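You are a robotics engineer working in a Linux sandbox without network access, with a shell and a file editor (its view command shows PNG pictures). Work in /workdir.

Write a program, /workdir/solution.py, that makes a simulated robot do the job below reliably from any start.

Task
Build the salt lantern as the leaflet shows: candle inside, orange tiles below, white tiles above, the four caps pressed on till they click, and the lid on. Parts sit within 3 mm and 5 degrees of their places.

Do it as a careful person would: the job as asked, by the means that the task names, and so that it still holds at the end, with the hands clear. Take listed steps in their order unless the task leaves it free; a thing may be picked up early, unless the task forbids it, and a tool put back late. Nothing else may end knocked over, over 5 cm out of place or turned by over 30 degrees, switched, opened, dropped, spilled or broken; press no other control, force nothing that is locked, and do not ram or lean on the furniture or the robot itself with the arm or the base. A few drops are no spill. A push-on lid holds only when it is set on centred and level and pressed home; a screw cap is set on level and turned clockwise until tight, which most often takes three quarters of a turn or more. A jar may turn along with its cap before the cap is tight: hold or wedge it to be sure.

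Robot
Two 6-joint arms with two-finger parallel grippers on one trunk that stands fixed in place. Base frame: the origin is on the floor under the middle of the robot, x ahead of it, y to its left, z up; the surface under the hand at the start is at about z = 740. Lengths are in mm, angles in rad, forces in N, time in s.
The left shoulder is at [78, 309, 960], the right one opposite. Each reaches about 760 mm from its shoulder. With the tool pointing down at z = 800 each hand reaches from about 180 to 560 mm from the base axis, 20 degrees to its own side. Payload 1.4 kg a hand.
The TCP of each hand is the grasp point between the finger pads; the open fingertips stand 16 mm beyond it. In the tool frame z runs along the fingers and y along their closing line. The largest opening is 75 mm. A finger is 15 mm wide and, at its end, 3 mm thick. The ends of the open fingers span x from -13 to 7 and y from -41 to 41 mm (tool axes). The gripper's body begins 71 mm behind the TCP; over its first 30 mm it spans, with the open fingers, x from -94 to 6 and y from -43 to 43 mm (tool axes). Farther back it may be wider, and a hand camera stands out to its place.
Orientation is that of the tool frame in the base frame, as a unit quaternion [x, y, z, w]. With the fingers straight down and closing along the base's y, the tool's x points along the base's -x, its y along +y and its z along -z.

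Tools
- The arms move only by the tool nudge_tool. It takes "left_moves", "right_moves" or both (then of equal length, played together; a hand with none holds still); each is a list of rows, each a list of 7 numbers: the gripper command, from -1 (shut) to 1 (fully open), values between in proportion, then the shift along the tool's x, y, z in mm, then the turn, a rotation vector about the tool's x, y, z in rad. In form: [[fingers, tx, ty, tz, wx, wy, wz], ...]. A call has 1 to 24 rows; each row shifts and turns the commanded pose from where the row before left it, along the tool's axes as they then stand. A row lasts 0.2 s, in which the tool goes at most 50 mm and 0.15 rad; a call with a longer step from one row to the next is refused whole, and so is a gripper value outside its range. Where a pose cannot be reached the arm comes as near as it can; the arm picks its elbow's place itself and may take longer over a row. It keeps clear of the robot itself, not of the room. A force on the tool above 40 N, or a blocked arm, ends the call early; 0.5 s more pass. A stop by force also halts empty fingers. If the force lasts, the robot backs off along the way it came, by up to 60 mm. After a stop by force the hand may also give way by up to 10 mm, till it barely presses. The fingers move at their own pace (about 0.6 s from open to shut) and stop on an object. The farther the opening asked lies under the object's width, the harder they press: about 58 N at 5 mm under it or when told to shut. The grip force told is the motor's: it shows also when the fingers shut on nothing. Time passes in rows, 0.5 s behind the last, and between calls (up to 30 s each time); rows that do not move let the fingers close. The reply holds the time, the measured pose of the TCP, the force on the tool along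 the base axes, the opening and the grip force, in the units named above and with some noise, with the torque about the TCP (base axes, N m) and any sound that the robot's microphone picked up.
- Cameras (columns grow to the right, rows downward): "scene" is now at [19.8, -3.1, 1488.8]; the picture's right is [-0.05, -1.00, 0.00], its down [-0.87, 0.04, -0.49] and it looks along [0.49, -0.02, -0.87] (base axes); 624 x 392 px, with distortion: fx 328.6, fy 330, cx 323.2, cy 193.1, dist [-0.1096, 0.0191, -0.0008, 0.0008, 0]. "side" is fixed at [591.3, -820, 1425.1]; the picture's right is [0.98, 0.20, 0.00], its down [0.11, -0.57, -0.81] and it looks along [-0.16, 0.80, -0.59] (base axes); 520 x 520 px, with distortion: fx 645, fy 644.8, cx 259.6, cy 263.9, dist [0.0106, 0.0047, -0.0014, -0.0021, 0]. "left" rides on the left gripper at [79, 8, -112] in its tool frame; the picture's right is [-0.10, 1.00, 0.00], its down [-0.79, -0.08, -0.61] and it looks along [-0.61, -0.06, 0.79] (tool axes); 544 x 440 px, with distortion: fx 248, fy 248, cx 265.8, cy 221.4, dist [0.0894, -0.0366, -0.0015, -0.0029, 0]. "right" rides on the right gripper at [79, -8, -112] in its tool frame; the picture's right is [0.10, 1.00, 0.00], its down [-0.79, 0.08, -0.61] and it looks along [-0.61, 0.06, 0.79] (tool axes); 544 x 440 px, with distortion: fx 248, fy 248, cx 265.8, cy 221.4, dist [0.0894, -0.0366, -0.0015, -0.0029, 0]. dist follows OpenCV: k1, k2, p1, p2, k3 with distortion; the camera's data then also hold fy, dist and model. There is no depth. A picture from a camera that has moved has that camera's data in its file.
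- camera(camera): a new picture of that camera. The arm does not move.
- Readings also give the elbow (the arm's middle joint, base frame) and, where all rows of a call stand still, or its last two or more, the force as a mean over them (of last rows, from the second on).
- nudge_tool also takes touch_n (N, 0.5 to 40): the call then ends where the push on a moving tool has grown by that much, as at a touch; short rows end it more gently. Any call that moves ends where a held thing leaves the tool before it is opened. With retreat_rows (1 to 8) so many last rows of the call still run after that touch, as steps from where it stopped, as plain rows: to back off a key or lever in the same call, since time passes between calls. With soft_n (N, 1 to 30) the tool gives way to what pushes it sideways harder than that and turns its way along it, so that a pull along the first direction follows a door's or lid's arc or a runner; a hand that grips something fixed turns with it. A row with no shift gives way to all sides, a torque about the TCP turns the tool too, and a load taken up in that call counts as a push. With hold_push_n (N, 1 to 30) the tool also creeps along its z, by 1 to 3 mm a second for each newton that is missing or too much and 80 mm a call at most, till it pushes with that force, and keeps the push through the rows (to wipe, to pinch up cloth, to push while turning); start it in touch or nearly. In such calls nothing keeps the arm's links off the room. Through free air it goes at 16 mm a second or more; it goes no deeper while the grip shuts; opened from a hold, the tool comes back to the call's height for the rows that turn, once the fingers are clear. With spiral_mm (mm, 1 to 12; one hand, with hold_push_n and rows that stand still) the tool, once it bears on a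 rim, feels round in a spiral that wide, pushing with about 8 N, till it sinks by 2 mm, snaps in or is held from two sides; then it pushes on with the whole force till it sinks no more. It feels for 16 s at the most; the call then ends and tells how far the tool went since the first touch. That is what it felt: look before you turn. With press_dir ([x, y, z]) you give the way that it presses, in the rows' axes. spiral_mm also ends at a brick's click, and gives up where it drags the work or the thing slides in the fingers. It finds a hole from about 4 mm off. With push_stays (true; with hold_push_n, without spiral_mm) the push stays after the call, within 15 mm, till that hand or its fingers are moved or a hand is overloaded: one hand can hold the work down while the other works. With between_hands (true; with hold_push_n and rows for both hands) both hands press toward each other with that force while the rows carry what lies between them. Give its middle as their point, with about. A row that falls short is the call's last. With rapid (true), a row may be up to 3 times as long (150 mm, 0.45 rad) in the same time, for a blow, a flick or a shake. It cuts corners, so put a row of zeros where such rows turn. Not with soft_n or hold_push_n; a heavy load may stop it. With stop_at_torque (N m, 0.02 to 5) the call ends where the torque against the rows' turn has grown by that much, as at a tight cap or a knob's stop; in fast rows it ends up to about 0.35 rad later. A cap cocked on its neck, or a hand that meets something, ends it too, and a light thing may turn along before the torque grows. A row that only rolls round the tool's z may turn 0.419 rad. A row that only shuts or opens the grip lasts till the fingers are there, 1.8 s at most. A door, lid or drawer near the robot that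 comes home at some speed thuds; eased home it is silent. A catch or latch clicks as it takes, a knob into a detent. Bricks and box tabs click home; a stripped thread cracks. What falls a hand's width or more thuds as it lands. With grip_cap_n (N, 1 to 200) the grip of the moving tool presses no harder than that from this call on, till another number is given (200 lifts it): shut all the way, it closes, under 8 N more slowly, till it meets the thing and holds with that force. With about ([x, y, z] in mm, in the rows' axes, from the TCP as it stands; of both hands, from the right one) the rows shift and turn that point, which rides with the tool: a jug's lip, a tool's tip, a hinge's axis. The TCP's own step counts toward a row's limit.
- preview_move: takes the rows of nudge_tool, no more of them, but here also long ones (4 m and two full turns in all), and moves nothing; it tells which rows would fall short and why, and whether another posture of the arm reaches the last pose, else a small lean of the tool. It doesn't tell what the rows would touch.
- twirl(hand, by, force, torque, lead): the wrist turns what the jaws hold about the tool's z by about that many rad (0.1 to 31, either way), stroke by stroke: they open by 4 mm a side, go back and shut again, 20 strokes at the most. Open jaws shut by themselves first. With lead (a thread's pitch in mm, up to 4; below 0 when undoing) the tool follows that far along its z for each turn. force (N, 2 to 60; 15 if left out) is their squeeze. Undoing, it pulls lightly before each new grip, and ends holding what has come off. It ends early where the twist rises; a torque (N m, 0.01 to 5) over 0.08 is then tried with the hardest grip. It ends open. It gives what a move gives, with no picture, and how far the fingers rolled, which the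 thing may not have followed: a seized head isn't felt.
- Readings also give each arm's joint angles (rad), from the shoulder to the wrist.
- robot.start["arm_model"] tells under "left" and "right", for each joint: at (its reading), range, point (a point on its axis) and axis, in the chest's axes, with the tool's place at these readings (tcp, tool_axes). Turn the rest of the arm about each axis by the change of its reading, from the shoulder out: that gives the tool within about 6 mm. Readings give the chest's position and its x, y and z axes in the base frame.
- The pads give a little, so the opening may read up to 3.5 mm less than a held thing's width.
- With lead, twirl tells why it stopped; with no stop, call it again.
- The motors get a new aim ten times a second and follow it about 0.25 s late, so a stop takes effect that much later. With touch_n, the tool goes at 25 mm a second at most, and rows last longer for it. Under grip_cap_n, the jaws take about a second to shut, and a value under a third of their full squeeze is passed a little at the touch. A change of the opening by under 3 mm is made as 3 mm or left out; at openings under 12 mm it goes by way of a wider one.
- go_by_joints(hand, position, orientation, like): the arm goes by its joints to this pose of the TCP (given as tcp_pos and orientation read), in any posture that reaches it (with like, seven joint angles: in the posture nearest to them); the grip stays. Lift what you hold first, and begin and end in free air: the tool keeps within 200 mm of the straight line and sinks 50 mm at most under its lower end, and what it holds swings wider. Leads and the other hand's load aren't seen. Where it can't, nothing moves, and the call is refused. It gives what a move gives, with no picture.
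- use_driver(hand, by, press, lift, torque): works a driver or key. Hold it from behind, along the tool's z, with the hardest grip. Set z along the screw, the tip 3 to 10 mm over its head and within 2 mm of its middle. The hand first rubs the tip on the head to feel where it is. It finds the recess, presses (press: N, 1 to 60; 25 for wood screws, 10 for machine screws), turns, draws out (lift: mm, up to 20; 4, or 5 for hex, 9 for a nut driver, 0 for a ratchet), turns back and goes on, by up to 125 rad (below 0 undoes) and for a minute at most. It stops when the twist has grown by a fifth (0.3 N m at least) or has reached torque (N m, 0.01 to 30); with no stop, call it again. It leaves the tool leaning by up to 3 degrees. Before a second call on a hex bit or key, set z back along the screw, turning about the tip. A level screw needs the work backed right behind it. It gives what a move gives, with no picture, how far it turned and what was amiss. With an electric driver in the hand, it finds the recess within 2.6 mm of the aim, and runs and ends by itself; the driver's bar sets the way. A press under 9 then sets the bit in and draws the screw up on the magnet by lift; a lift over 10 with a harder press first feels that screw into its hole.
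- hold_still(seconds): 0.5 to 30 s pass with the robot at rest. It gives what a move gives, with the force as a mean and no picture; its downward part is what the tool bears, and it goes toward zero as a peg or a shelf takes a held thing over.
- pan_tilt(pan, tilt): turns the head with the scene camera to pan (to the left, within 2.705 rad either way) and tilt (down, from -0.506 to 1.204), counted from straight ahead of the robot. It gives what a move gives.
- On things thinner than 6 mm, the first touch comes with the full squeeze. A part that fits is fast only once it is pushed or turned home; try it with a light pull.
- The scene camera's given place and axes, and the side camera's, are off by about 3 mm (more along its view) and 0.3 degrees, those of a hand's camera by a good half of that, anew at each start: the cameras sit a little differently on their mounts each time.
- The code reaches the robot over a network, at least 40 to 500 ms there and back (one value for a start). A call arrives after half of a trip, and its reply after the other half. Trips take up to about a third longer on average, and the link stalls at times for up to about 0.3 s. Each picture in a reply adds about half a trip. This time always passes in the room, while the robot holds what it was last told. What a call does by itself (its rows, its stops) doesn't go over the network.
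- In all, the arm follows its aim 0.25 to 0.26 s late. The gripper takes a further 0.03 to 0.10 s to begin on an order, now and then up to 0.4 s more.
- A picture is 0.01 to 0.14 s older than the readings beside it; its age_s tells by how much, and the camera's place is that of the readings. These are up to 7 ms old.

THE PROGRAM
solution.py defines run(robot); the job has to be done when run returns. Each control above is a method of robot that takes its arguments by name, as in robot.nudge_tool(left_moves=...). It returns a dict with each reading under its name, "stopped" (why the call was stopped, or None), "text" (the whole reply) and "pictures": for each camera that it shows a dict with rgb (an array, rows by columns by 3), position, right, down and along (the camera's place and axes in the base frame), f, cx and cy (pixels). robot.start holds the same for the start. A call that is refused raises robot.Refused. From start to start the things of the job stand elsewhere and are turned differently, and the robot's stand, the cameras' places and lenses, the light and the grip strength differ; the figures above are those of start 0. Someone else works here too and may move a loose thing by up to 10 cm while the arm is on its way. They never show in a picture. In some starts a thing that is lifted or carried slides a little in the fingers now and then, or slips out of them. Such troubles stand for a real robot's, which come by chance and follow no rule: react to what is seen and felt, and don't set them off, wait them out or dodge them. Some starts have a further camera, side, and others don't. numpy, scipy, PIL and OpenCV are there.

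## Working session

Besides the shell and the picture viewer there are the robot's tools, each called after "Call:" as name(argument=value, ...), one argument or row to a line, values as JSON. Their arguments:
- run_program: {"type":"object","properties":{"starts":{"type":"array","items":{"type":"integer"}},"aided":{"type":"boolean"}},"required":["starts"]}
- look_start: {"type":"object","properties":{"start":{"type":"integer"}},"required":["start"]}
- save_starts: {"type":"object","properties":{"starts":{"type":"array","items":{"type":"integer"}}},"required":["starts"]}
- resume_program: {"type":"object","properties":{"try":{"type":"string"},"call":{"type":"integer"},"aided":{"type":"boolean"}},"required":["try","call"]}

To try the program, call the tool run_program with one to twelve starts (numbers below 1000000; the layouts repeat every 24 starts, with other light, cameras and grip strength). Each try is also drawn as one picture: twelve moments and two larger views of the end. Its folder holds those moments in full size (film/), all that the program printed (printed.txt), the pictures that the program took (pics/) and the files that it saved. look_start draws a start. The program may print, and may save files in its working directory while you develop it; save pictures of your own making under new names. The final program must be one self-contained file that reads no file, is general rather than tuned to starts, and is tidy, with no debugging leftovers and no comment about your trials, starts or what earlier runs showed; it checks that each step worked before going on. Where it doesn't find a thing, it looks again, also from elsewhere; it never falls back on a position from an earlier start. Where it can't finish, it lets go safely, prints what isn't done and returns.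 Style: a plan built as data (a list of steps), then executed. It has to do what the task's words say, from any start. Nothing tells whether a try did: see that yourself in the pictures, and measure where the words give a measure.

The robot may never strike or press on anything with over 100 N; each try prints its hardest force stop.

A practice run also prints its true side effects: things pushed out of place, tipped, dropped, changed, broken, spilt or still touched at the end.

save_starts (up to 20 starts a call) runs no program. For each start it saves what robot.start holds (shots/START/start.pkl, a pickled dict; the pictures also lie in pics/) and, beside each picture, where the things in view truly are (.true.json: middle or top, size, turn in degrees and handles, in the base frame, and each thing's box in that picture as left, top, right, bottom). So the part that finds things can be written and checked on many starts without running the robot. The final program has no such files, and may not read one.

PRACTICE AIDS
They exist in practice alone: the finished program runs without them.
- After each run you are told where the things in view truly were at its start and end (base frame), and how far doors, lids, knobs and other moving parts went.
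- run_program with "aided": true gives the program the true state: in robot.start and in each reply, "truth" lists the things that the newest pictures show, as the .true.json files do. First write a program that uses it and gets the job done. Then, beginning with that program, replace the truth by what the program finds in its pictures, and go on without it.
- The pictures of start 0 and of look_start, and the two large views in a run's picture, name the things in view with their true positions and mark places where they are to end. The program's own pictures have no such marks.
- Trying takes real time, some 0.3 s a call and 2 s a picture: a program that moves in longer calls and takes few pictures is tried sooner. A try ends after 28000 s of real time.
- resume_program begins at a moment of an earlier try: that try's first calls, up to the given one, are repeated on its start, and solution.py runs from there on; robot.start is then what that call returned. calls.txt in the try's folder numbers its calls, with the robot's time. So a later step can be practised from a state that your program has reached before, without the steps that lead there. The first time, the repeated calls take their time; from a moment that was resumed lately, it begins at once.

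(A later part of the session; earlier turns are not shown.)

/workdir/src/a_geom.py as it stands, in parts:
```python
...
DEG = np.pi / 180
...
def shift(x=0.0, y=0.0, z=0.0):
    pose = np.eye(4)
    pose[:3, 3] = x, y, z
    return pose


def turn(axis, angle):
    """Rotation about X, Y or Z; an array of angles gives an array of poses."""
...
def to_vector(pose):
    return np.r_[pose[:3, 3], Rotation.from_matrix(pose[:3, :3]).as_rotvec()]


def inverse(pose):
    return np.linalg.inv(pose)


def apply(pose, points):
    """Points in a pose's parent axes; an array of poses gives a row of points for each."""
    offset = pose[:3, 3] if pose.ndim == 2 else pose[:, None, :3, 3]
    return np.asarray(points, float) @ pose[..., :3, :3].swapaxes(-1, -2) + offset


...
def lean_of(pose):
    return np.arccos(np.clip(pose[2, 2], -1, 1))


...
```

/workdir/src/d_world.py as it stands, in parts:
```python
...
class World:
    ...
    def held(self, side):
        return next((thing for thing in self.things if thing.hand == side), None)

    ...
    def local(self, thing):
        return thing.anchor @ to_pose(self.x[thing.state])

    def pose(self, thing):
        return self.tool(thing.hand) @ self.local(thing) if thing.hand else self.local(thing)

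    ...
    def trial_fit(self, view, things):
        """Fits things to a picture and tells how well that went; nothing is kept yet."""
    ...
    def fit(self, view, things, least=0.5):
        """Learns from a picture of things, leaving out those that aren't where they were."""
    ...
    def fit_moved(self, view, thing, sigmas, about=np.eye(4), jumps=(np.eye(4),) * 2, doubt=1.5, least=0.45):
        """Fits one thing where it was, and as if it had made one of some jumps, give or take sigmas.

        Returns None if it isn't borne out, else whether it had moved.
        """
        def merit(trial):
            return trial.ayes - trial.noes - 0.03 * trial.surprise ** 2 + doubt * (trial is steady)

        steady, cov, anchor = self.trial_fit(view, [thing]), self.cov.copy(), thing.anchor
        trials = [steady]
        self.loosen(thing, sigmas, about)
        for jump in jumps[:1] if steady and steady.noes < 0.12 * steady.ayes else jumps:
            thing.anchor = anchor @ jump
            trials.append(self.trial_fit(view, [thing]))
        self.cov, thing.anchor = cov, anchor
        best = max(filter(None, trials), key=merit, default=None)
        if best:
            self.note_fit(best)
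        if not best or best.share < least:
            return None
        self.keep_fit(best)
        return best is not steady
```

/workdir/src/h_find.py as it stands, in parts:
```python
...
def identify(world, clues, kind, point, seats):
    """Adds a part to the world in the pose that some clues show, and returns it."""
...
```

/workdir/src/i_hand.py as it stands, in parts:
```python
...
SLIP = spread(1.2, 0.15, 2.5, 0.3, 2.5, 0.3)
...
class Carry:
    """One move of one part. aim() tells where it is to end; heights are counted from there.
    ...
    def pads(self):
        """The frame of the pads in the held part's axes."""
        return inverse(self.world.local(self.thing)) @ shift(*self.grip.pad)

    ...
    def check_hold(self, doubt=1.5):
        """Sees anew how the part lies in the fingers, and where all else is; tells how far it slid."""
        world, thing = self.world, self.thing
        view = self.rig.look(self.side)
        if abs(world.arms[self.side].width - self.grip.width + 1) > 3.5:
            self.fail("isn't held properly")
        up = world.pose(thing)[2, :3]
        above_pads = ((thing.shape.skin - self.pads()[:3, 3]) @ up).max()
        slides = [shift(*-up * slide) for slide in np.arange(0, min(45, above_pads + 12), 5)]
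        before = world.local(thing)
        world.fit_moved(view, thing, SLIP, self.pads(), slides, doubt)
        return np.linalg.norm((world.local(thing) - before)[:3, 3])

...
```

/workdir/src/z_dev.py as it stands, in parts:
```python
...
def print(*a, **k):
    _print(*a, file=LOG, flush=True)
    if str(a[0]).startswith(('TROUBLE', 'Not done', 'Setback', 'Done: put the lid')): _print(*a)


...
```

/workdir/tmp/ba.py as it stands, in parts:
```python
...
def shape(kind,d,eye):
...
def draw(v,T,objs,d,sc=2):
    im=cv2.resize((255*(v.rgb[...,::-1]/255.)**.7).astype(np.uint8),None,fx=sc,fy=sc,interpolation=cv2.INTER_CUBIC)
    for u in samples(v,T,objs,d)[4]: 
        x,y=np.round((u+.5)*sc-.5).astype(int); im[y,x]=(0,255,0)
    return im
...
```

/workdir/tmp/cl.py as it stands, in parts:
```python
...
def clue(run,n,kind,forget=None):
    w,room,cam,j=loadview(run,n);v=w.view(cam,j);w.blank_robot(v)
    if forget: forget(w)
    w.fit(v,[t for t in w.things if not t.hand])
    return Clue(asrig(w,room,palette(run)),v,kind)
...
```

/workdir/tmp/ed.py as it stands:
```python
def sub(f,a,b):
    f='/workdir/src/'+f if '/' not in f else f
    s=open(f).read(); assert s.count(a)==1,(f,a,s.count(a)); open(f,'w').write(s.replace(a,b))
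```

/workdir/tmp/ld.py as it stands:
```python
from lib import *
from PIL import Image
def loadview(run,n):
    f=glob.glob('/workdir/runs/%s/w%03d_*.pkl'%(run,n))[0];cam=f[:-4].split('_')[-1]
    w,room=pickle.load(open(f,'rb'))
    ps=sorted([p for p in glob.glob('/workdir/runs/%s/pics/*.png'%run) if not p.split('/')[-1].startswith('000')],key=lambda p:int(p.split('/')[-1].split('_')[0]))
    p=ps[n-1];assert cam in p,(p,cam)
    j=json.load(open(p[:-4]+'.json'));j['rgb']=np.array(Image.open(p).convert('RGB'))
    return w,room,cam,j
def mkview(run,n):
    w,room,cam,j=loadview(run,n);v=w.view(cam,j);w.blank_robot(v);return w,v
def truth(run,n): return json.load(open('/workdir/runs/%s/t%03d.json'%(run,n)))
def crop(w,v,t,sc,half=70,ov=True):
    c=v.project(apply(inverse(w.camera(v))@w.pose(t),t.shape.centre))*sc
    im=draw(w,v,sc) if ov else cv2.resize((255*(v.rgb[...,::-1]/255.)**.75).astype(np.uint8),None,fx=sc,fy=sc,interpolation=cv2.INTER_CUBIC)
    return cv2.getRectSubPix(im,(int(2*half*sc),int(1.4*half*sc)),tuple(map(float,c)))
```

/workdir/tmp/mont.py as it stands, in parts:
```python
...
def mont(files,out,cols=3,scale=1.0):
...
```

```bash
cd /workdir && ls tmp/*.py | tr '\n' ' '; cat > tmp/e1.py <<'E'
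from ed import sub
sub('i_hand.py','''        up = world.pose(thing)[2, :3]
        above_pads = ((thing.shape.skin - self.pads()[:3, 3]) @ up).max()
        slides = [shift(*-up * slide) for slide in np.arange(0, min(45, above_pads + 12), 5)]
        before = world.local(thing)
        world.fit_moved(view, thing, SLIP, self.pads(), slides, doubt)
''','''        up, pads, before = world.pose(thing)[2, :3], self.pads(), world.local(thing)
        above_pads = ((thing.shape.skin - pads[:3, 3]) @ up).max()
        slips = [pads @ turn(Y, swing * DEG) @ inverse(pads) @ shift(*-up * slide)
                 for swing in (0, -9, 9, -20, 20) for slide in np.arange(0, above_pads + 12, 5)]
        world.fit_moved(view, thing, SLIP, pads, slips, doubt)
''')
sub('d_world.py','''        for jump in jumps[:1] if steady and steady.noes < 0.12 * steady.ayes else jumps:
            thing.anchor = anchor @ jump
            trials.append(self.trial_fit(view, [thing]))
''','''        for jump in jumps:
            thing.anchor = anchor @ jump
            trials.append(self.trial_fit(view, [thing]))
            if any(trial.noes < (0.1 + 0.01 * len(trials)) * trial.ayes for trial in filter(None, trials)):
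                break
''')
E
python3 tmp/e1.py; cat > tmp/t29.py <<'E'
from ld import *
def chk(run,n,pad):
    w,v=mkview(run,n);w.fit(v,[t for t in w.things if not t.hand])
    c=Carry.__new__(Carry);c.world=w;c.thing=w.held(v.name);c.side=v.name;c.grip=SimpleNamespace(pad=pad,width=w.arms[v.name].width)
    c.rig=SimpleNamespace(look=lambda s:v);b=w.local(c.thing);t0=time.time()
    r=c.check_hold();d=to_vector(inverse(b)@w.local(c.thing));print(run,n,r,c.thing.fit,d[:3],d[3:]/DEG,time.time()-t0)
    return draw(w,v)
if __name__=='__main__':
  mont([chk('022_start113',28,(-3,0,6)),chk('022_start113',29,(-3,0,6)),chk('022_start107',165,(4,0,15)),chk('022_start107',167,(4,0,15))],'tmp/m.png',2)
E
python3 tmp/t29.py; cat > tmp/t30.py <<'E'
from cl import *
import re
def ex(run,kinds=None):
  for l in open('runs/%s/log.txt'%run):
    m=re.match(r'   EXAMINE (.*?) \[(.*?)\] v(\d+)\.\.(\d+) seats 0',l)
    if not m: continue
    kind,pt=m[1],np.array(m[2].split(),float);cl=[clue(run,n,kind) for n in range(int(m[3]),int(m[4])+1)]
    w=copy.deepcopy(cl[-1].world);r=identify(w,cl,kind,pt,[])
    print(l.strip()[:170]);print('        now',r and (apply(w.pose(r),r.shape.centre),round(lean_of(w.pose(r))/DEG),w.pose(r)[:3,2]))
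for r in sys.argv[1:]: ex(r)
E
(python3 tmp/t30.py 022_start107 > tmp/o1 & python3 tmp/t30.py 022_start112 022_start113 > tmp/o2; wait); cat tmp/o1 tmp/o2
```

```text
tmp/ba.py tmp/ba2.py tmp/ba3.py tmp/cl.py tmp/e1.py tmp/ed.py tmp/exp2.py tmp/exp3.py tmp/exp4.py tmp/exp5.py tmp/exp6.py tmp/exp7.py tmp/kin0.py tmp/ld.py tmp/lib.py tmp/mont.py tmp/sh.py tmp/shots.py tmp/summ.py tmp/t.py tmp/t1.py tmp/t10.py tmp/t11.py tmp/t12.py tmp/t13.py tmp/t14.py tmp/t15.py tmp/t16.py tmp/t17.py tmp/t18.py tmp/t2.py tmp/t21.py tmp/t22.py tmp/t23.py tmp/t24.py tmp/t25.py tmp/t26.py tmp/t27.py tmp/t28.py tmp/t3.py tmp/t4.py tmp/t5.py tmp/t6.py tmp/t7.py tmp/t8.py tmp/t9.py tmp/truth.py 022_start113 28 0.0 0.28138075313807526 [-0.  0.  0.] [-0.  0. -0.] 3.7239983081817627
022_start113 29 0.0 0.27546777546777546 [-0.  0.  0.] [ 0.  0. -0.] 3.8753859996795654
022_start107 165 0.08404279713212633 0.507692307692308 [-0.08 -0.01  0.  ] [-0.02  0.11 -0.17] 1.122222661972046
022_start107 167 0.047812374976464005 0.5615384615384619 [-0.04 -0.01  0.02] [0.02 0.   0.01] 1.0400230884552002
EXAMINE cap [665.9 -392.6 740.0] v129..131 seats 0 -> None
        now None
EXAMINE cap [661.1 463.8 740.0] v132..134 seats 0 -> None
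        now None
EXAMINE cap [715.1 463.6 740.0] v135..136 seats 0 -> None
        now None
EXAMINE cap [226.0 -160.2 740.0] v138..140 seats 0 -> [227.5 -162.1 748.5] lean 0 yaw 46  TRUE brass  [13.5 3.1 -0.5] tilt 0 yaw -68.0
        now (array([ 227.39, -162.18,  748.5 ]), 0, array([-0.,  0.,  1.]))
EXAMINE cap [561.0 -386.8 740.0] v143..145 seats 0 -> [556.6 -384.6 748.5] lean 0 yaw -73  TRUE brass  [-315.6 225.6 -0.5] tilt 0 yaw -68.0
        now (array([ 556.6 , -384.63,  748.5 ]), 0, array([0., 0., 1.]))
EXAMINE cap [612.7 -607.6 740.0] v148..150 seats 0 -> [610.0 -606.9 750.9] lean 41 yaw -147  TRUE brass  [-369.0 447.9 -2.9] tilt 0 yaw -68.0
        now (array([ 610.6 , -606.47,  748.5 ]), 0, array([-0.,  0.,  1.]))
EXAMINE cap [709.5 463.0 740.0] v153..154 seats 0 -> None
        now None
EXAMINE cap [707.5 -409.0 740.0] v155..157 seats 0 -> None
        now None
EXAMINE cap [612.7 -608.5 740.0] v158..160 seats 0 -> [609.9 -606.2 752.2] lean 36 yaw -127  TRUE brass  [-368.9 447.2 -4.2] tilt 0 yaw -68.0
        now (array([ 611.88, -608.02,  748.5 ]), 0, array([0., 0., 1.]))
EXAMINE candle [210.0 327.1 740.0] v14..16 seats 0 -> [194.0 328.7 757.0] lean 90 yaw 38  TRUE batter [13.0 -13.7 2.0] tilt 90 yaw -142.0
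        now (array([206.89, 314.02, 759.42]), 90, array([ 0.6, -0.8, -0. ]))
EXAMINE candle [210.5 326.9 740.0] v18..20 seats 0 -> [198.2 328.9 758.0] lean 90 yaw 36  TRUE batter [8.8 -13.9 1.0] tilt 90 yaw -142.0
        now (array([209.25, 314.34, 759.43]), 90, array([ 0.6, -0.8, -0. ]))
EXAMINE candle [213.1 327.4 740.0] v22..24 seats 0 -> [210.7 314.0 759.4] lean 89 yaw -140  TRUE batter [-3.7 1.0 -0.4] tilt 90 yaw -142.0
        now (array([209.66, 314.71, 759.43]), 90, array([ 0.6, -0.8,  0. ]))
EXAMINE candle [211.3 327.1 740.0] v26..28 seats 0 -> [199.7 329.4 760.2] lean 90 yaw 37  TRUE batter [7.3 -14.4 -1.2] tilt 90 yaw -142.0
        now (array([210.67, 314.44, 759.43]), 90, array([ 0.6, -0.8,  0. ]))
EXAMINE candle [212.0 327.5 740.0] v30..32 seats 0 -> [211.9 314.3 760.4] lean 90 yaw -143  TRUE batter [-4.9 0.7 -1.4] tilt 90 yaw -142.0
        now (array([211.55, 314.54, 759.43]), 90, array([ 0.6, -0.8,  0. ]))
EXAMINE cap [206.4 -422.2 740.0] v9..11 seats 0 -> [207.1 -417.6 748.5] lean 0 yaw -86  TRUE brass  [-8.1 -1.4 -0.5] tilt 0 yaw -103.0
        now (array([ 207.08, -417.49,  748.5 ]), 0, array([0., 0., 1.]))
EXAMINE post [305.9 -133.6 740.0] v32..34 seats 0 -> [302.1 -122.6 751.0] lean 90 yaw -73  TRUE groove [-10.1 0.6 0.0] tilt 90 yaw -152.0
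        now (array([ 302.11, -123.06,  751.  ]), 90, array([0.03, 1.  , 0.  ]))
```

View /workdir/tmp/m.png

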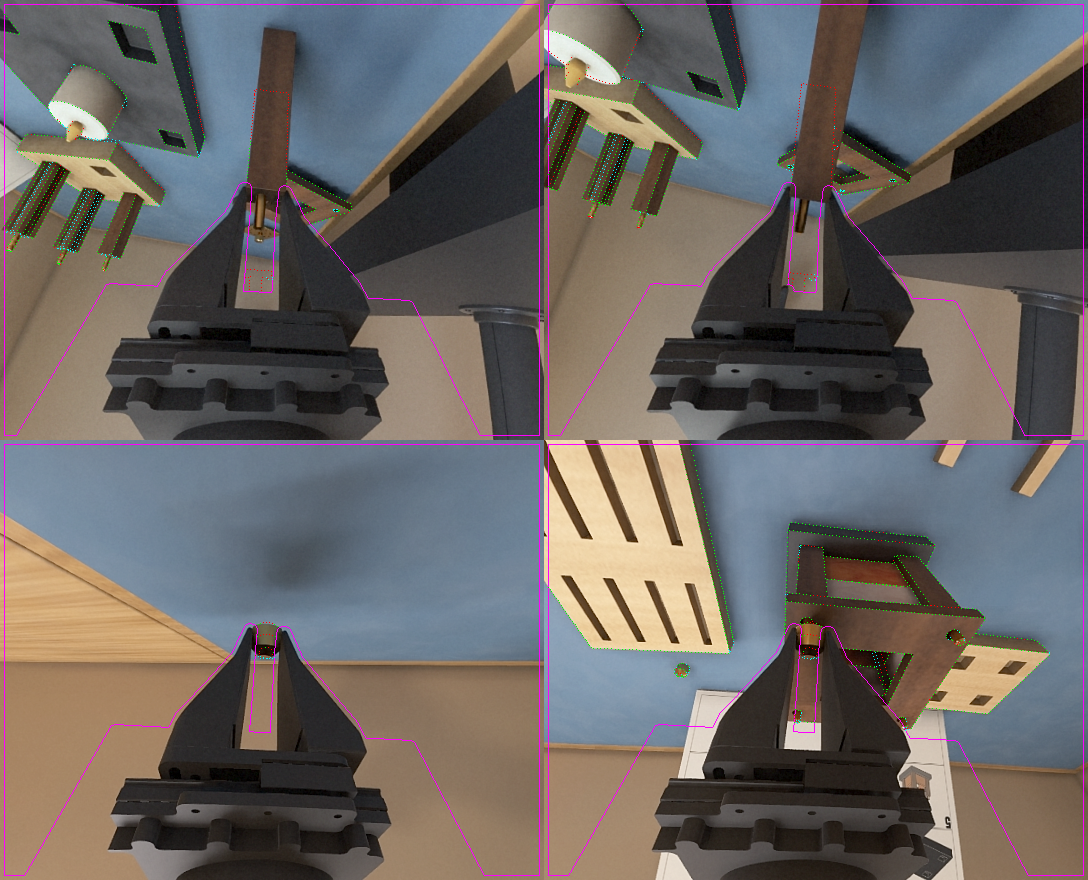

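```bash
cd /workdir && ls && wc -l src/*.py && cat tmp/go.sh && ls runs | tail -20
```

```text
old
pics
runs
shots
solution.py
src
start0
tmp
   181 src/a_geom.py
   216 src/b_shapes.py
   278 src/c_vision.py
   323 src/d_world.py
   317 src/e_motion.py
   155 src/f_survey.py
   244 src/g_plan.py
   202 src/h_find.py
   189 src/i_hand.py
   181 src/j_run.py
   205 src/z_dev.py
  2491 total
#!/bin/bash
cd /workdir; cat src/[a-z]_*.py > solution.py; echo "DEV_CFG = ${1:-{\}}" >> solution.py; tail -1 solution.py; python3 -B -c "import solution"; python3 -m pyflakes solution.py 2>/dev/null
018_start104
018_start105
018_start106
018_start107
018_start108
018_start109
018_start110
018_start111
019_start102
019_start104
019_start106
019_start107
020_start9
021_start104
021_start105
021_start106
022_start102
022_start107
022_start112
022_start113
```

```bash
cd /workdir && cat src/j_run.py src/z_dev.py
```

```text
# ---------------------------------------------------------------- the plan

@dataclass(eq=False)
class Step:
    """Parts of one kind go into their seats, which are given in the base's axes."""
    task: str
    kind: str
    seats: list
    play: np.ndarray            # how loosely a part sits there
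    guides: tuple = (None, (), 0)   # the kind of part that guides it in, at which of its points, and at how many
    push: float = 0.0           # the most that it is pressed home with, in N
    click: bool = False


def four_seats(x, y, z):
    return [turn(Z, quarter * np.pi / 2) @ shift(x, y, z) for quarter in range(4)]


GROOVES = ("post", ((8.4, 0, POST_LENGTH), (0, 8.4, POST_LENGTH)), 2)
PINS = ("post", ((-2, -2, PIN_TOP),))
TILE_PLAY = spread(0.6, 0.6, 0.1, 0.7, 0.1, 0.6)
PLAN = [
    Step("set the candle into the base", "candle", [shift(z=RECESS_FLOOR)], spread(0.5, 0.5, 0.5, 0.3, 0.3, 1), push=23),
    Step("stand the posts in their sockets", "post", four_seats(-SOCKET, -SOCKET, SOCKET_FLOOR),
         spread(0.45, 0.45, 0.1, 0.15, 0.15, 1.5), push=6),
    Step("slide the orange tiles in", "orange tile", four_seats(0, SOCKET, BASE_TOP), TILE_PLAY, GROOVES),
    Step("slide the white tiles in", "white tile", four_seats(0, SOCKET, BASE_TOP + TILE_HEIGHT), TILE_PLAY, GROOVES),
    Step("lay the frame on the pins", "frame", [shift(z=FRAME_SEAT)], spread(0.8, 0.8, 0.1, 0.1, 0.1, 0.8), PINS + (4,)),
    Step("press the caps on", "cap", four_seats(PIN, PIN, FRAME_TOP), spread(0.8, 0.8, 0.2, 0.3, 0.3, 1), PINS + (1,),
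         push=37, click=True),
    Step("put the lid on", "lid", [shift(z=FRAME_TOP - PLUG_HEIGHT)], spread(0.9, 0.9, 0.1, 0.1, 0.1, 1.2),
         ("frame", ((30, 0, FRAME_HEIGHT), (-30, 0, FRAME_HEIGHT)), 2), push=11),
]
PLAY = {step.kind: step.play for step in PLAN}


def built_in(world, kind):
    return [thing for thing in world.of_kind(kind) if thing.seat is not None]


def empty_seats(world, step):
    return [seat for seat in step.seats
            if all(np.linalg.norm((seat - thing.seat)[:3, 3]) > 1 for thing in built_in(world, step.kind))]


def true_seat(world, step, seat):
    """Where a seat is in the room, given where the parts that guide into it really stand."""
    base, (kind, points, count) = world.base_pose(), step.guides
    if not kind:
        return base @ seat
    pairs = [(apply(inverse(seat) @ thing.seat, point), apply(inverse(base @ seat) @ world.pose(thing), point))
             for thing in built_in(world, kind) for point in points]
    pairs.sort(key=lambda pair: np.linalg.norm(pair[0][:2]))
    meant, found = (np.array(side)[:, :2] @ (1, 1j) for side in zip(*pairs[:count]))
    offset = (found - meant).mean()
    return base @ seat @ spot(offset.real, offset.imag, 0, np.angle(np.vdot(meant, found - found.mean())) * (count > 1))


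def reseat(world):
    """Forgets where within their play the built-in parts stood, since a touch may have moved them."""
    for thing in world.things:
        if thing.seat is not None:
            world.put(thing, thing.seat, PLAY[thing.kind], world.of_kind("base")[0])


def loose(world, kind):
    return [thing for thing in world.of_kind(kind) if thing.seat is None]


def gather(rig, step):
    """Makes sure that a part is known for each empty seat of a step."""
    while len(rig.world.of_kind(step.kind)) < len(step.seats):
        seek(rig, step.kind, [] if step.push else empty_seats(rig.world, step))


def set_aside(rig, move):
    with Carry(rig, move, lambda: move.target) as carry:
        carry.take()
        carry.lay()


def build_in(rig, step, move):
    """Takes a part to its seat, and sees that it sits there."""
    world = rig.world
    with Carry(rig, move, lambda: true_seat(world, step, move.target)) as carry:
        carry.take()
        carry.insert()
        if step.push:
            carry.press(step.push, step.click)
        carry.release()
    move.thing.seat, move.thing.astray = move.target, False
    reseat(world)
    view = rig.look(move.side, but=[move.thing])
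    if not sits(world, view, move.thing) or (move.thing.sought and step.kind == "post"):
        look_closer(rig, move.thing)


def sits(world, view, thing):
    """Whether a picture shows a part in its seat."""
    moved = world.fit_moved(view, thing, spread(1, 1, 3, 1, 1, 1), jumps=[shift(z=up) for up in (0, 7, 14, 24)], doubt=3)
    return moved is not None and mismatch(thing.kind, world.pose(thing), world.base_pose() @ thing.seat) < 3


def look_closer(rig, thing):
    """Settles from several sides whether a part is in its seat."""
    point = apply(rig.world.base_pose() @ thing.seat, thing.shape.centre)
    rig.world.lose(thing)
    found = examine(rig, thing.kind, point, [thing.seat])
    if not found or found.seat is None:
        raise Trouble(f"the {thing.kind} doesn't sit in its place")


def advance(rig, step):
    """Makes one move toward the end of a step; a part that lies astray goes first."""
    gather(rig, step)
    parts, seats, base = loose(rig.world, step.kind), empty_seats(rig.world, step), rig.world.base_pose()
    astray = [part for part in parts if part.astray]
    in_the_way = any(np.linalg.norm((rig.world.pose(part) - base)[:2, 3]) < 100 for part in astray)
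    for first in (astray, [] if in_the_way else parts):
        move = first and direct_move(rig, parts, seats, base, first)
        if move:
            return build_in(rig, step, move)
        for part in first:
            move = detour(rig, part, base @ np.array(seats))
            if move:
                return set_aside(rig, move)
    if parts:
        rig.world.lose((astray + parts)[0])
        raise Trouble(f"no {step.kind} can be taken where it is")


def make_way(rig):
    """Moves aside the caps and the lid, where the lantern would stand in the way of taking them."""
    world = rig.world
    for step in PLAN:
        gather(rig, step)
    lantern = [Obstacle(world.base_pose(), np.array([box(65, 65, 0, FRAME_TOP + 17)]))]
    built_by_then = [thing for step in PLAN[:-2] for thing in world.of_kind(step.kind)]
    for step in PLAN[-2:]:
        for thing in loose(world, step.kind):
            later = rig.standing(without=built_by_then + loose(world, step.kind)) + lantern
            if rate_grasps(rig, step.kind, world.pose(thing), later)[0].min() > 12:
                move = detour(rig, thing, world.base_pose() @ np.array(step.seats), lantern)
                if move:
                    set_aside(rig, move)


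def persist(rig, action, *arguments, tries=6):
    """Does something, and begins it anew, a little differently each time, if it goes wrong."""
    for attempt in range(tries):
        rig.unease = 2.0 * attempt
        try:
            return action(rig, *arguments)
        except (Trouble, rig.robot.Refused) as trouble:
            print(f"Setback: {trouble}.")
    raise Trouble("too many setbacks in a row")


def carry_out(rig, step):
    for _ in range(len(step.seats) + 12):
        if not empty_seats(rig.world, step):
            return
        persist(rig, advance, step)
    raise Trouble("too many moves")


def run(robot):
    rig, to_do = Rig(robot), list(PLAN)
    try:
        persist(rig, survey, tries=2)
        persist(rig, make_way, tries=3)
        while to_do:
            carry_out(rig, to_do[0])
            print(f"Done: {to_do.pop(0).task}.")
    except Trouble as trouble:
        print(f"Not done ({trouble}): {'; '.join(step.task for step in to_do)}.")
    for side in SIDES:
        with contextlib.suppress(Trouble):
            persist(rig, Rig.park, side, tries=2)


# ================================================================ DEV ONLY
import pickle, time, os, traceback, sys
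np.set_printoptions(precision=2, suppress=True, linewidth=220)
DEV = SimpleNamespace(calls=0, n=0, log=[], truth=None, t0=time.time())


def dev_draw(w, v, label=''):
    im = np.ascontiguousarray((255 * (v.rgb[..., ::-1] / 255.) ** .75).astype(np.uint8))
    if w.things:
        s = w.samples(v, w.things)
        if len(s.owner):
            o, c = v.nearest_edges(s.pixels, s.normals, 2)
            for u, a, b, sh in zip(s.pixels, o, c, s.sharp):
                x, y = np.round(u).astype(int)
                im[y, x] = (255, 255, 0) if not sh else (0, 255, 0) if abs(a) < .8 and b > .15 else (0, 0, 255)
    cv2.putText(im, label, (4, 14), 0, 0.5, (0, 255, 255), 1)
    return im


class DevRobot:
    def __init__(s, robot):
        s.r, s.start, s.Refused = robot, robot.start, robot.Refused

    def __getattr__(s, name):
        def call(**kw):
            dev_flush()
            r = getattr(s.r, name)(**kw)
            DEV.calls += 1
            if name == 'camera':
                DEV.truth = r.get('truth'); dev_truth()
            ex = [l for l in r['text'].split('\n') if not l.startswith(('left_', 'right_', 'chest', 'head', 'clock', 'taken', 'truth')) and 'joints allow' not in l]
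            if ex or r['stopped']:
                print('   !!', r['stopped'], ex)
            return r
        return call


DEV.known = []
def dev_truth():
    ts = DEV.truth['things'] if isinstance(DEV.truth, dict) else DEV.truth or []
    json.dump(ts, open('t%03d.json' % DEV.n, 'w'))


import json
LOG = open('log.txt', 'w') if os.path.basename(os.path.dirname(os.getcwd())) == 'runs' else sys.stdout
_print = print
def print(*a, **k):
    _print(*a, file=LOG, flush=True)
    if str(a[0]).startswith(('TROUBLE', 'Not done', 'Setback', 'Done: put the lid')): _print(*a)


def dev_flush():
    if getattr(DEV, 'view', None):
        (w, v, n), DEV.view = DEV.view, None
        cv2.imwrite('v%03d_%s.jpg' % (n, v.name), dev_draw(w, v, '%d call %d' % (n, DEV.calls)), [1, 92])


_picture = Rig.picture
def picture(self, name, fingers=False):
    DEV.n += 1
    dev_flush(); state = dev_dumps((self.world, self.room))
    v = _picture(self, name, fingers)
    open('w%03d_%03d_%s.pkl' % (DEV.n, DEV.calls, name), 'wb').write(state)
    DEV.view = self.world, v, DEV.n
    return v
Rig.picture = picture

_look = Rig.look
def look(self, name, but=(), fingers=False):
    w = self.world
    t0 = w.tool(name) if name in SIDES else None
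    v = _look(self, name, but, fingers)
    e = w.tool(name)[:3, 3] - t0[:3, 3] if name in SIDES else ''
    print('    v%d' % DEV.n, name, 'ok' if v.placed else 'UNPLACED', e, ' '.join('%s%.2f' % (t.kind[:3], t.fit) for t in w.things if t.seen > 15 and t.fit < .6))
    return v
Rig.look = look


def dev_save(rig, name, extra=None):
    state = {k: v for k, v in rig.__dict__.items() if k != 'robot'}
    open(name, 'wb').write(dev_dumps((state, extra, DEV.calls, DEV.n)))


class DevPickler(pickle.Pickler):
    def reducer_override(self, obj):
        if isinstance(obj, Shape):
            for k, v in SHAPES.items():
                if v is obj: return eval, ('__import__("builtins").DEVNS["SHAPES"]["%s"]' % k,)
        if isinstance(obj, type) and obj.__name__ in globals() and globals()[obj.__name__] is obj and obj.__module__ not in ('types',) and not obj.__module__.startswith(('numpy', 'scipy')):
            return eval, ('__import__("builtins").DEVNS["%s"]' % obj.__name__,)
        return NotImplemented


def dev_dumps(x):
    import io
    f = io.BytesIO(); DevPickler(f).dump(x); return f.getvalue()

import builtins
builtins.DEVNS = globals()


def fm(v):
    return '[' + ' '.join('%.1f' % a for a in np.r_[v[:3], np.array(v[3:]) / DEG]) + ']'


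def dev_wrap(owner, name, after=None, before=None):
    old = getattr(owner, name) if not isinstance(owner, dict) else owner[name]
    def new(*a, **k):
        pre = before(*a, **k) if before else None
        r = old(*a, **k)
        if after: after(r, pre, *a, **k)
        return r
    owner.__setitem__(name, new) if isinstance(owner, dict) else setattr(owner, name, new)

def _fm(r, pre, w, view, thing, *a, **k):
    d = to_vector(inverse(pre) @ w.local(thing))
    tr = [t for t in (DEV.truth['things'] if isinstance(DEV.truth, dict) else DEV.truth or []) if thing.kind.split()[-1] in t['name']]
    c = apply(w.pose(thing), thing.shape.centre); tt = ''
    if tr:
        t = min(tr, key=lambda t: np.linalg.norm(t['centre'] - c))
        if np.linalg.norm(t['centre'] - c) < 40: tt = 'TRUE %s tilt %s/%.1f' % (fm(t['centre'] - c), t['tilt'], lean_of(w.pose(thing)) / DEG)
    st = DEV.trials[0]
    if r is not False and st: tt += ' was %.1f:%.1f' % (st.ayes, st.noes)
    print('      %s%s %s fit %.2f/%d (%s) d%s' % (thing.kind, '(held)' if thing.hand else '', {None: 'LOST', False: 'steady', True: 'MOVED'}[r], thing.fit, thing.seen, DEV.votes, fm(d)), tt)
dev_wrap(World, 'fit_moved', _fm, lambda w, view, thing, *a, **k: (setattr(DEV, 'trials', []), w.local(thing))[1])
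DEV.trials = []
dev_wrap(World, 'trial_fit', lambda r, *a: DEV.trials.append(r) if len(DEV.trials) < 3 else 0)

dev_wrap(World, 'note_fit', lambda r, pre, w, t: setattr(DEV, 'votes', '%.1f:%.1f s%.1f' % (t.ayes, t.noes, t.surprise)))
def _creep(r, pre, rig, side, pose, rows, force=(0, 0, 0), calm=True):
    t = rig.world.tool(side); f = getattr(DEV, 'carry', None)
    print('    c%d creep err' % DEV.calls, fm(t[:3, 3] - pose[:3, 3]), 'miss ' + fm(to_vector(inverse(f.aim()) @ f.world.pose(f.thing))) if f and f.thing.hand and f.thing in f.world.things else '', 'F', fm(rig.reply[side + '_ft_force']), force if any(force) else '')
dev_wrap(Rig, 'creep', _creep)
dev_wrap(Rig, 'grip', lambda r, pre, rig, side, o, *a: print('    c%d grip %d -> %.1f, tool moved' % (DEV.calls, o, r), fm(rig.world.tool(side)[:3, 3] - pre)), lambda rig, side, *a: rig.world.tool(side)[:3, 3])
def _carry(r, pre, c, rig, move, aim):
    DEV.carry = c; DEV.moves += 1; DEV.armed = None
    if DEV.drops.get(c.thing.kind) and not getattr(c.thing, 'astray', 0) and np.linalg.norm((aim() - rig.world.base_pose())[:2, 3]) < 80:
        DEV.armed = DEV.drops[c.thing.kind].pop(0)
    if DEV.drops.get('move ' + c.thing.kind) and np.linalg.norm((aim() - rig.world.base_pose())[:2, 3]) < 80:
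        d = DEV.drops['move ' + c.thing.kind].pop(0); print('   FAKE MOVE', d)
        for t in [c.thing] + (rig.world.of_kind('stand') if c.thing.kind == 'frame' else []): t.anchor = shift(*d) @ t.anchor
    f = lambda T: '%.0f head %.0f' % (np.arctan2(-T[2, 0], -T[2, 2]) / DEG, np.arctan2(-T[0, 1], T[1, 1]) / DEG)
    P = rig.world.pose(c.thing)
    print('== take', c.thing.kind, fm(apply(P, c.thing.shape.centre)), move.side, 'tilt', f(P @ move.grasp), 'w%d cost %.1f' % (move.grip.width, move.cost), 'pinch', fm(apply(move.grasp, move.grip.pad)),
          '->', fm(apply(aim(), c.thing.shape.centre)), 'tilt', f(aim() @ move.grasp), 'move', DEV.moves, 't=%.0f' % rig.reply['clock'])
dev_wrap(Carry, '__init__', _carry)
DEV.moves = 0
def _save(rig, step):
    dev_flush(); dev_save(rig, 's%03d.pkl' % DEV.calls); print('## state at call', DEV.calls, step.kind)
    if DEV.moves >= DEV.cfg.get('parts', 99): raise KeyboardInterrupt
dev_wrap(globals(), 'advance', None, _save)
dev_wrap(Rig, 'restate', None, lambda r, s: print('   RESTATE', s, s in r.adrift, fm((r.reading(s) - r.command[s])[:3, 3])))
dev_wrap(Rig, 'travel', lambda r, p, rig, s, g: np.linalg.norm((rig.reading(s) - rig.command[s])[:3, 3]) > 8 and print('    lag', fm((rig.reading(s) - rig.command[s])[:3, 3])))
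dev_wrap(Carry, 'give_up', None, lambda c: print('   give_up at call', DEV.calls, sys.exc_info()[1]))
dev_wrap(globals(), 'look_closer', None, lambda rig, t: print('   LOOK CLOSER', t.kind, 'call', DEV.calls))
dev_wrap(Clue, 'suspects', lambda r, pre, c: print('   suspects v%d' % DEV.n, c.kind, [fm(p) for p in r]))
def dev_true(kind, c):
    tr = [t for t in (DEV.truth['things'] if isinstance(DEV.truth, dict) else DEV.truth or []) if kind.split()[-1] in t['name']]
    if not tr: return ''
    t = min(tr, key=lambda t: np.linalg.norm(t['centre'] - c))
    return 'TRUE %s %s tilt %s yaw %s' % (t['name'][:6], fm(t['centre'] - c), t['tilt'], t['yaw'])
def _examined(r, pre, rig, kind, point, seats):
    print('   EXAMINE', kind, fm(point), 'v%d..%d' % (pre + 1, DEV.n), 'seats', len(seats), '->', r and '%s lean %.0f yaw %.0f %s %s' % (
        fm(apply(rig.world.pose(r), r.shape.centre)), lean_of(rig.world.pose(r)) / DEG, yaw_of(rig.world.pose(r)) / DEG,
        'SEATED' if r.seat is not None else '', dev_true(kind, apply(rig.world.pose(r), r.shape.centre))))
dev_wrap(globals(), 'examine', _examined, lambda *a: DEV.n)

_Rig = Rig.__init__
def _init(self, robot):
    DEV.rig = self; _Rig(self, DevRobot(robot))
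Rig.__init__ = _init

# deliberate drops, to practise the recovery: cfg['drops'][start] = {move number: [phase, fraction]}
_sweep = Rig.sweep
def sweep(self, side, waypoints, *a):
    d = 0, getattr(DEV, 'armed', None)
    if d[1] is not None and self.world.held(side):
        DEV.armed = None
        pts = [self.commanded(side)] + list(waypoints)
        L = np.r_[0, np.cumsum([np.linalg.norm(tool_pose(side, p)[:3, 3] - tool_pose(side, q)[:3, 3]) for p, q in zip(pts, pts[1:])])]
        k = int(np.searchsorted(L, d[1] * L[-1])); k = min(max(k, 1), len(pts) - 1)
        mid = pts[k - 1] + (pts[k] - pts[k - 1]) * (d[1] * L[-1] - L[k - 1]) / (L[k] - L[k - 1])
        _sweep(self, side, pts[1:k] + [mid], *a)
        print('   DROP at', fm(self.world.tool(side)[:3, 3]))
        self.grip(side, self.world.arms[side].width + 20, 3); self.grip(side, 0, 3)
        raise Trouble('dropped on purpose')
    _sweep(self, side, waypoints, *a)
Rig.sweep = sweep

_run = run
def run(robot):
    DEV.cfg = DEV_CFG
    DEV.drops = dict(DEV.cfg.get('drops', {}).get(os.getcwd().split('start')[-1].split('_')[0], {}))
    try: _run(robot)
    except KeyboardInterrupt: pass
    except Exception: print(traceback.format_exc()); print('TROUBLE end', traceback.format_exc().splitlines()[-1])
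    try:
        dev_save(DEV.rig, 'x%03d.pkl' % DEV.calls)
        if DEV.cfg.get('parts', 99) < 99:
            for h in SIDES: DEV.rig.park(h)
        DEV.rig.picture('scene')
    except Exception: print(traceback.format_exc())
    dev_flush()
```

```bash
cd /workdir && cat src/i_hand.py
```

```text
# ---------------------------------------------------------------- taking and putting

NUDGED = spread(4, 4, 0.1, 0.05, 0.05, 4)
SLIP = spread(1.2, 0.15, 2.5, 0.3, 2.5, 0.3)
# Where to peck, ahead and aside: a hand's camera is least sure along its own line of sight.
PECKS = [[(0, 0), (0, 0), (-1.3, 0), (1.3, 0)], [(0, 0), (-2.5, 0), (2.5, 0), (-1, 0.8), (-1, -0.8)],
         [(0, 0), (-4, 0), (4, 0), (1, 0.8), (1, -0.8), (-5.5, 0), (5.5, 0)]]
PUSHES = (6, 11, 15, 19, 23, 27, 32, 37)


class Carry:
    """One move of one part. aim() tells where it is to end; heights are counted from there.

    As a context, it frees the hand when the move goes wrong.
    """

    def __init__(self, rig, move, aim):
        self.rig, self.world, self.aim = rig, rig.world, aim
        self.thing, self.side, self.grip, self.grasp = move.thing, move.side, move.grip, move.grasp
        self.handling, self.lifted = HANDLING[self.thing.kind], False
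        self.world.relabel(self.thing, move.alike)

    def __enter__(self):
        return self

    def __exit__(self, kind, *_):
        if kind:
            self.give_up()

    def fail(self, what):
        raise Trouble(f"the {self.thing.kind} {what}")

    def tool_on_part(self, away=0.0):
        return backed_off(self.world.pose(self.thing) @ self.grasp, away)

    def tool_at(self, height, aside=(0, 0)):
        tool = self.aim() @ inverse(self.world.local(self.thing))
        across = tool[:3, 1] * [1, 1, 0]
        return shift(*aside[0] * np.cross(across, UP) + aside[1] * across + (0, 0, height)) @ tool

    def height(self):
        return self.world.pose(self.thing)[2, 3] - self.aim()[2, 3]

    def pads(self):
        """The frame of the pads in the held part's axes."""
        return inverse(self.world.local(self.thing)) @ shift(*self.grip.pad)

    def sight(self, least=0.45):
        """Makes sure with a new picture that the part lies where the hand expects it."""
        world, thing = self.world, self.thing
        view = self.rig.look(self.side, but=[thing])
        about = inverse(world.pose(thing)) @ shift(*apply(world.pose(thing), thing.shape.centre))
        if world.fit_moved(view, thing, NUDGED, about) is None and thing.seen > 8 and thing.fit < least:
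            world.lose(thing)
            self.fail("isn't where it was")

    def check_hold(self, doubt=1.5):
        """Sees anew how the part lies in the fingers, and where all else is; tells how far it slid."""
        world, thing = self.world, self.thing
        view = self.rig.look(self.side)
        if abs(world.arms[self.side].width - self.grip.width + 1) > 3.5:
            self.fail("isn't held properly")
        up, pads, before = world.pose(thing)[2, :3], self.pads(), world.local(thing)
        above_pads = ((thing.shape.skin - pads[:3, 3]) @ up).max()
        slips = [pads @ turn(Y, swing * DEG) @ inverse(pads) @ shift(*-up * slide)
                 for swing in (0, -9, 9, -20, 20) for slide in np.arange(0, above_pads + 12, 5)]
        world.fit_moved(view, thing, SLIP, pads, slips, doubt)
        return np.linalg.norm((world.local(thing) - before)[:3, 3])

    def reach(self):
        """Brings the open fingers round the part."""
        rig, side = self.rig, self.side
        rig.park(other_side(side))
        rig.opening[side] = self.grip.opening
        rig.travel(side, self.tool_on_part(APPROACH))
        self.sight()
        rig.glide(side, self.tool_on_part(12), rest=0)
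        rig.creep(side, self.tool_on_part(), 3)
        self.sight(0.2)
        if rig.settle(side, self.tool_on_part(), 1.3, self.grip.pad):
            self.sight(0.2)

    def take(self):
        """Grips the part and lifts it clear."""
        rig, world, side, thing = self.rig, self.world, self.side, self.thing
        self.reach()
        rig.grip(side, 0)
        world.take(thing, side, self.grasp @ shift(*self.grip.pad), round_one=thing.kind in ("candle", "cap", "lid"))
        rig.heard = ""
        self.check_hold(doubt=6)
        self.lifted = True
        rig.rise(side)
        world.loosen(thing, spread(0.15, 0.1, 0.15, 0.3, 0.3, 0.3), self.pads())
        self.check_hold()

    def insert(self):
        """Pecks gently at the seat's mouth till the part sinks in, and lowers it home."""
        rig, side, entry = self.rig, self.side, self.handling.entry
        for pecks in PECKS:
            rig.travel(side, self.tool_at(entry + HOVER))
            self.check_hold()
            for aside in pecks:
                rig.creep(side, self.tool_at(entry + 4, aside), 4)
                if self.check_hold(doubt=4) > 3:
                    break
                rig.settle(side, self.tool_at(entry + 4, aside), 1.2, self.world.local(self.thing)[:3, 3])
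                rig.creep(side, self.tool_at(entry - 4.5, aside), 8, force=(0, 0, -self.handling.peck))
                if self.height() < entry - 3.5 and self.sink():
                    return
            rig.creep(side, self.tool_at(entry + 8), 4, calm=False)
            self.world.loosen(self.thing, SLIP / 2, self.pads())
        self.fail("didn't go in")

    def sink(self):
        """Lowers the part as far as the fingers can follow it; tells whether it went."""
        rig, side, entry = self.rig, self.side, self.handling.entry
        fall = falls(side, self.grip, self.tool_at(0)[None], rig.obstacles(side), self.handling.fall)[0]
        if entry - fall > 20 and self.height() > entry - 9:
            rig.creep(side, self.tool_at(entry - 17), 4)
            if self.height() > entry - 9:
                return False
        for push in (2, 6):
            goal = fall or -push
            rig.creep(side, self.tool_at(goal), int(abs(self.height() - goal) / 6) + 3)
            if self.height() < fall + 2:
                break
        return self.height() < fall + 12

    def press(self, most, click):
        """Presses the part home, harder and harder, up to a force or till it clicks."""
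        def clicked():
            return click and re.search("heard.*(snap|click)", self.rig.heard)

        for force in PUSHES:
            if force <= most and not clicked():
                self.rig.creep(self.side, self.tool_at(-1), 4, force=(0, 0, -force))
        self.rig.creep(self.side, self.tool_at(0), 5, force=(0, 0, -2))
        if click and not clicked():
            self.fail("didn't click")

    def lay(self):
        """Sets the part down on the table."""
        rig, side = self.rig, self.side
        rig.travel(side, self.tool_at(HOVER))
        self.check_hold()
        rig.creep(side, self.tool_at(5), 4)
        self.check_hold(doubt=4)
        rig.creep(side, self.tool_at(-2), 5)
        self.release()
        self.world.put(self.thing, on_table(self.thing.kind, self.world.pose(self.thing)), ON_TABLE / 2)
        self.thing.astray = lean_of(self.aim()) > 0.1
        self.sight()

    def release(self):
        self.rig.grip(self.side, self.grip.opening)
        self.world.let_go(self.thing)
        self.rig.rise(self.side)

    def lay_anywhere(self):
        """Sets the part down on a free spot, in a stance that the grasp allows."""
        rig, kind, tool = self.rig, self.thing.kind, self.world.tool(self.side)
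        places = (table_places(kind, rig.standing())[:, None] @ self.handling.alike).reshape(-1, 4, 4)
        tools = places @ inverse(self.world.local(self.thing))
        cost = rate_tools(rig, self.side, self.grip, tools, rig.standing())[0]
        cost += np.linalg.norm(tools[:, :3, 3] - tool[:3, 3], axis=1) / 100 + 10 * (abs(places[:, 2, 2]) < 0.5)
        if cost.min(initial=NO_WAY) >= NO_WAY:
            self.fail("can't be set down anywhere")
        self.aim = lambda: places[cost.argmin()]
        self.lay()

    def give_up(self):
        """Sets down what the fingers still hold, or else notes that it is lost, and draws the hand back."""
        rig, world, side, thing = self.rig, self.world, self.side, self.thing
        for _ in range(3):
            with contextlib.suppress(Trouble, rig.robot.Refused):
                if thing.hand and self.lifted and rig.grip(side, 0) > 3:
                    with contextlib.suppress(Trouble):
                        rig.rise(side)
                        self.check_hold()
                    self.lay_anywhere()
        if thing.hand:
            world.lose(thing)
            rig.opening[side] = max(self.grip.opening, min(FULL_OPENING, world.arms[side].width + 12))
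        with contextlib.suppress(Trouble):
            rig.grip(side, rig.opening[side])
            if world.tool(side)[2, 3] < TABLE + 200:
                rig.rise(side)
```

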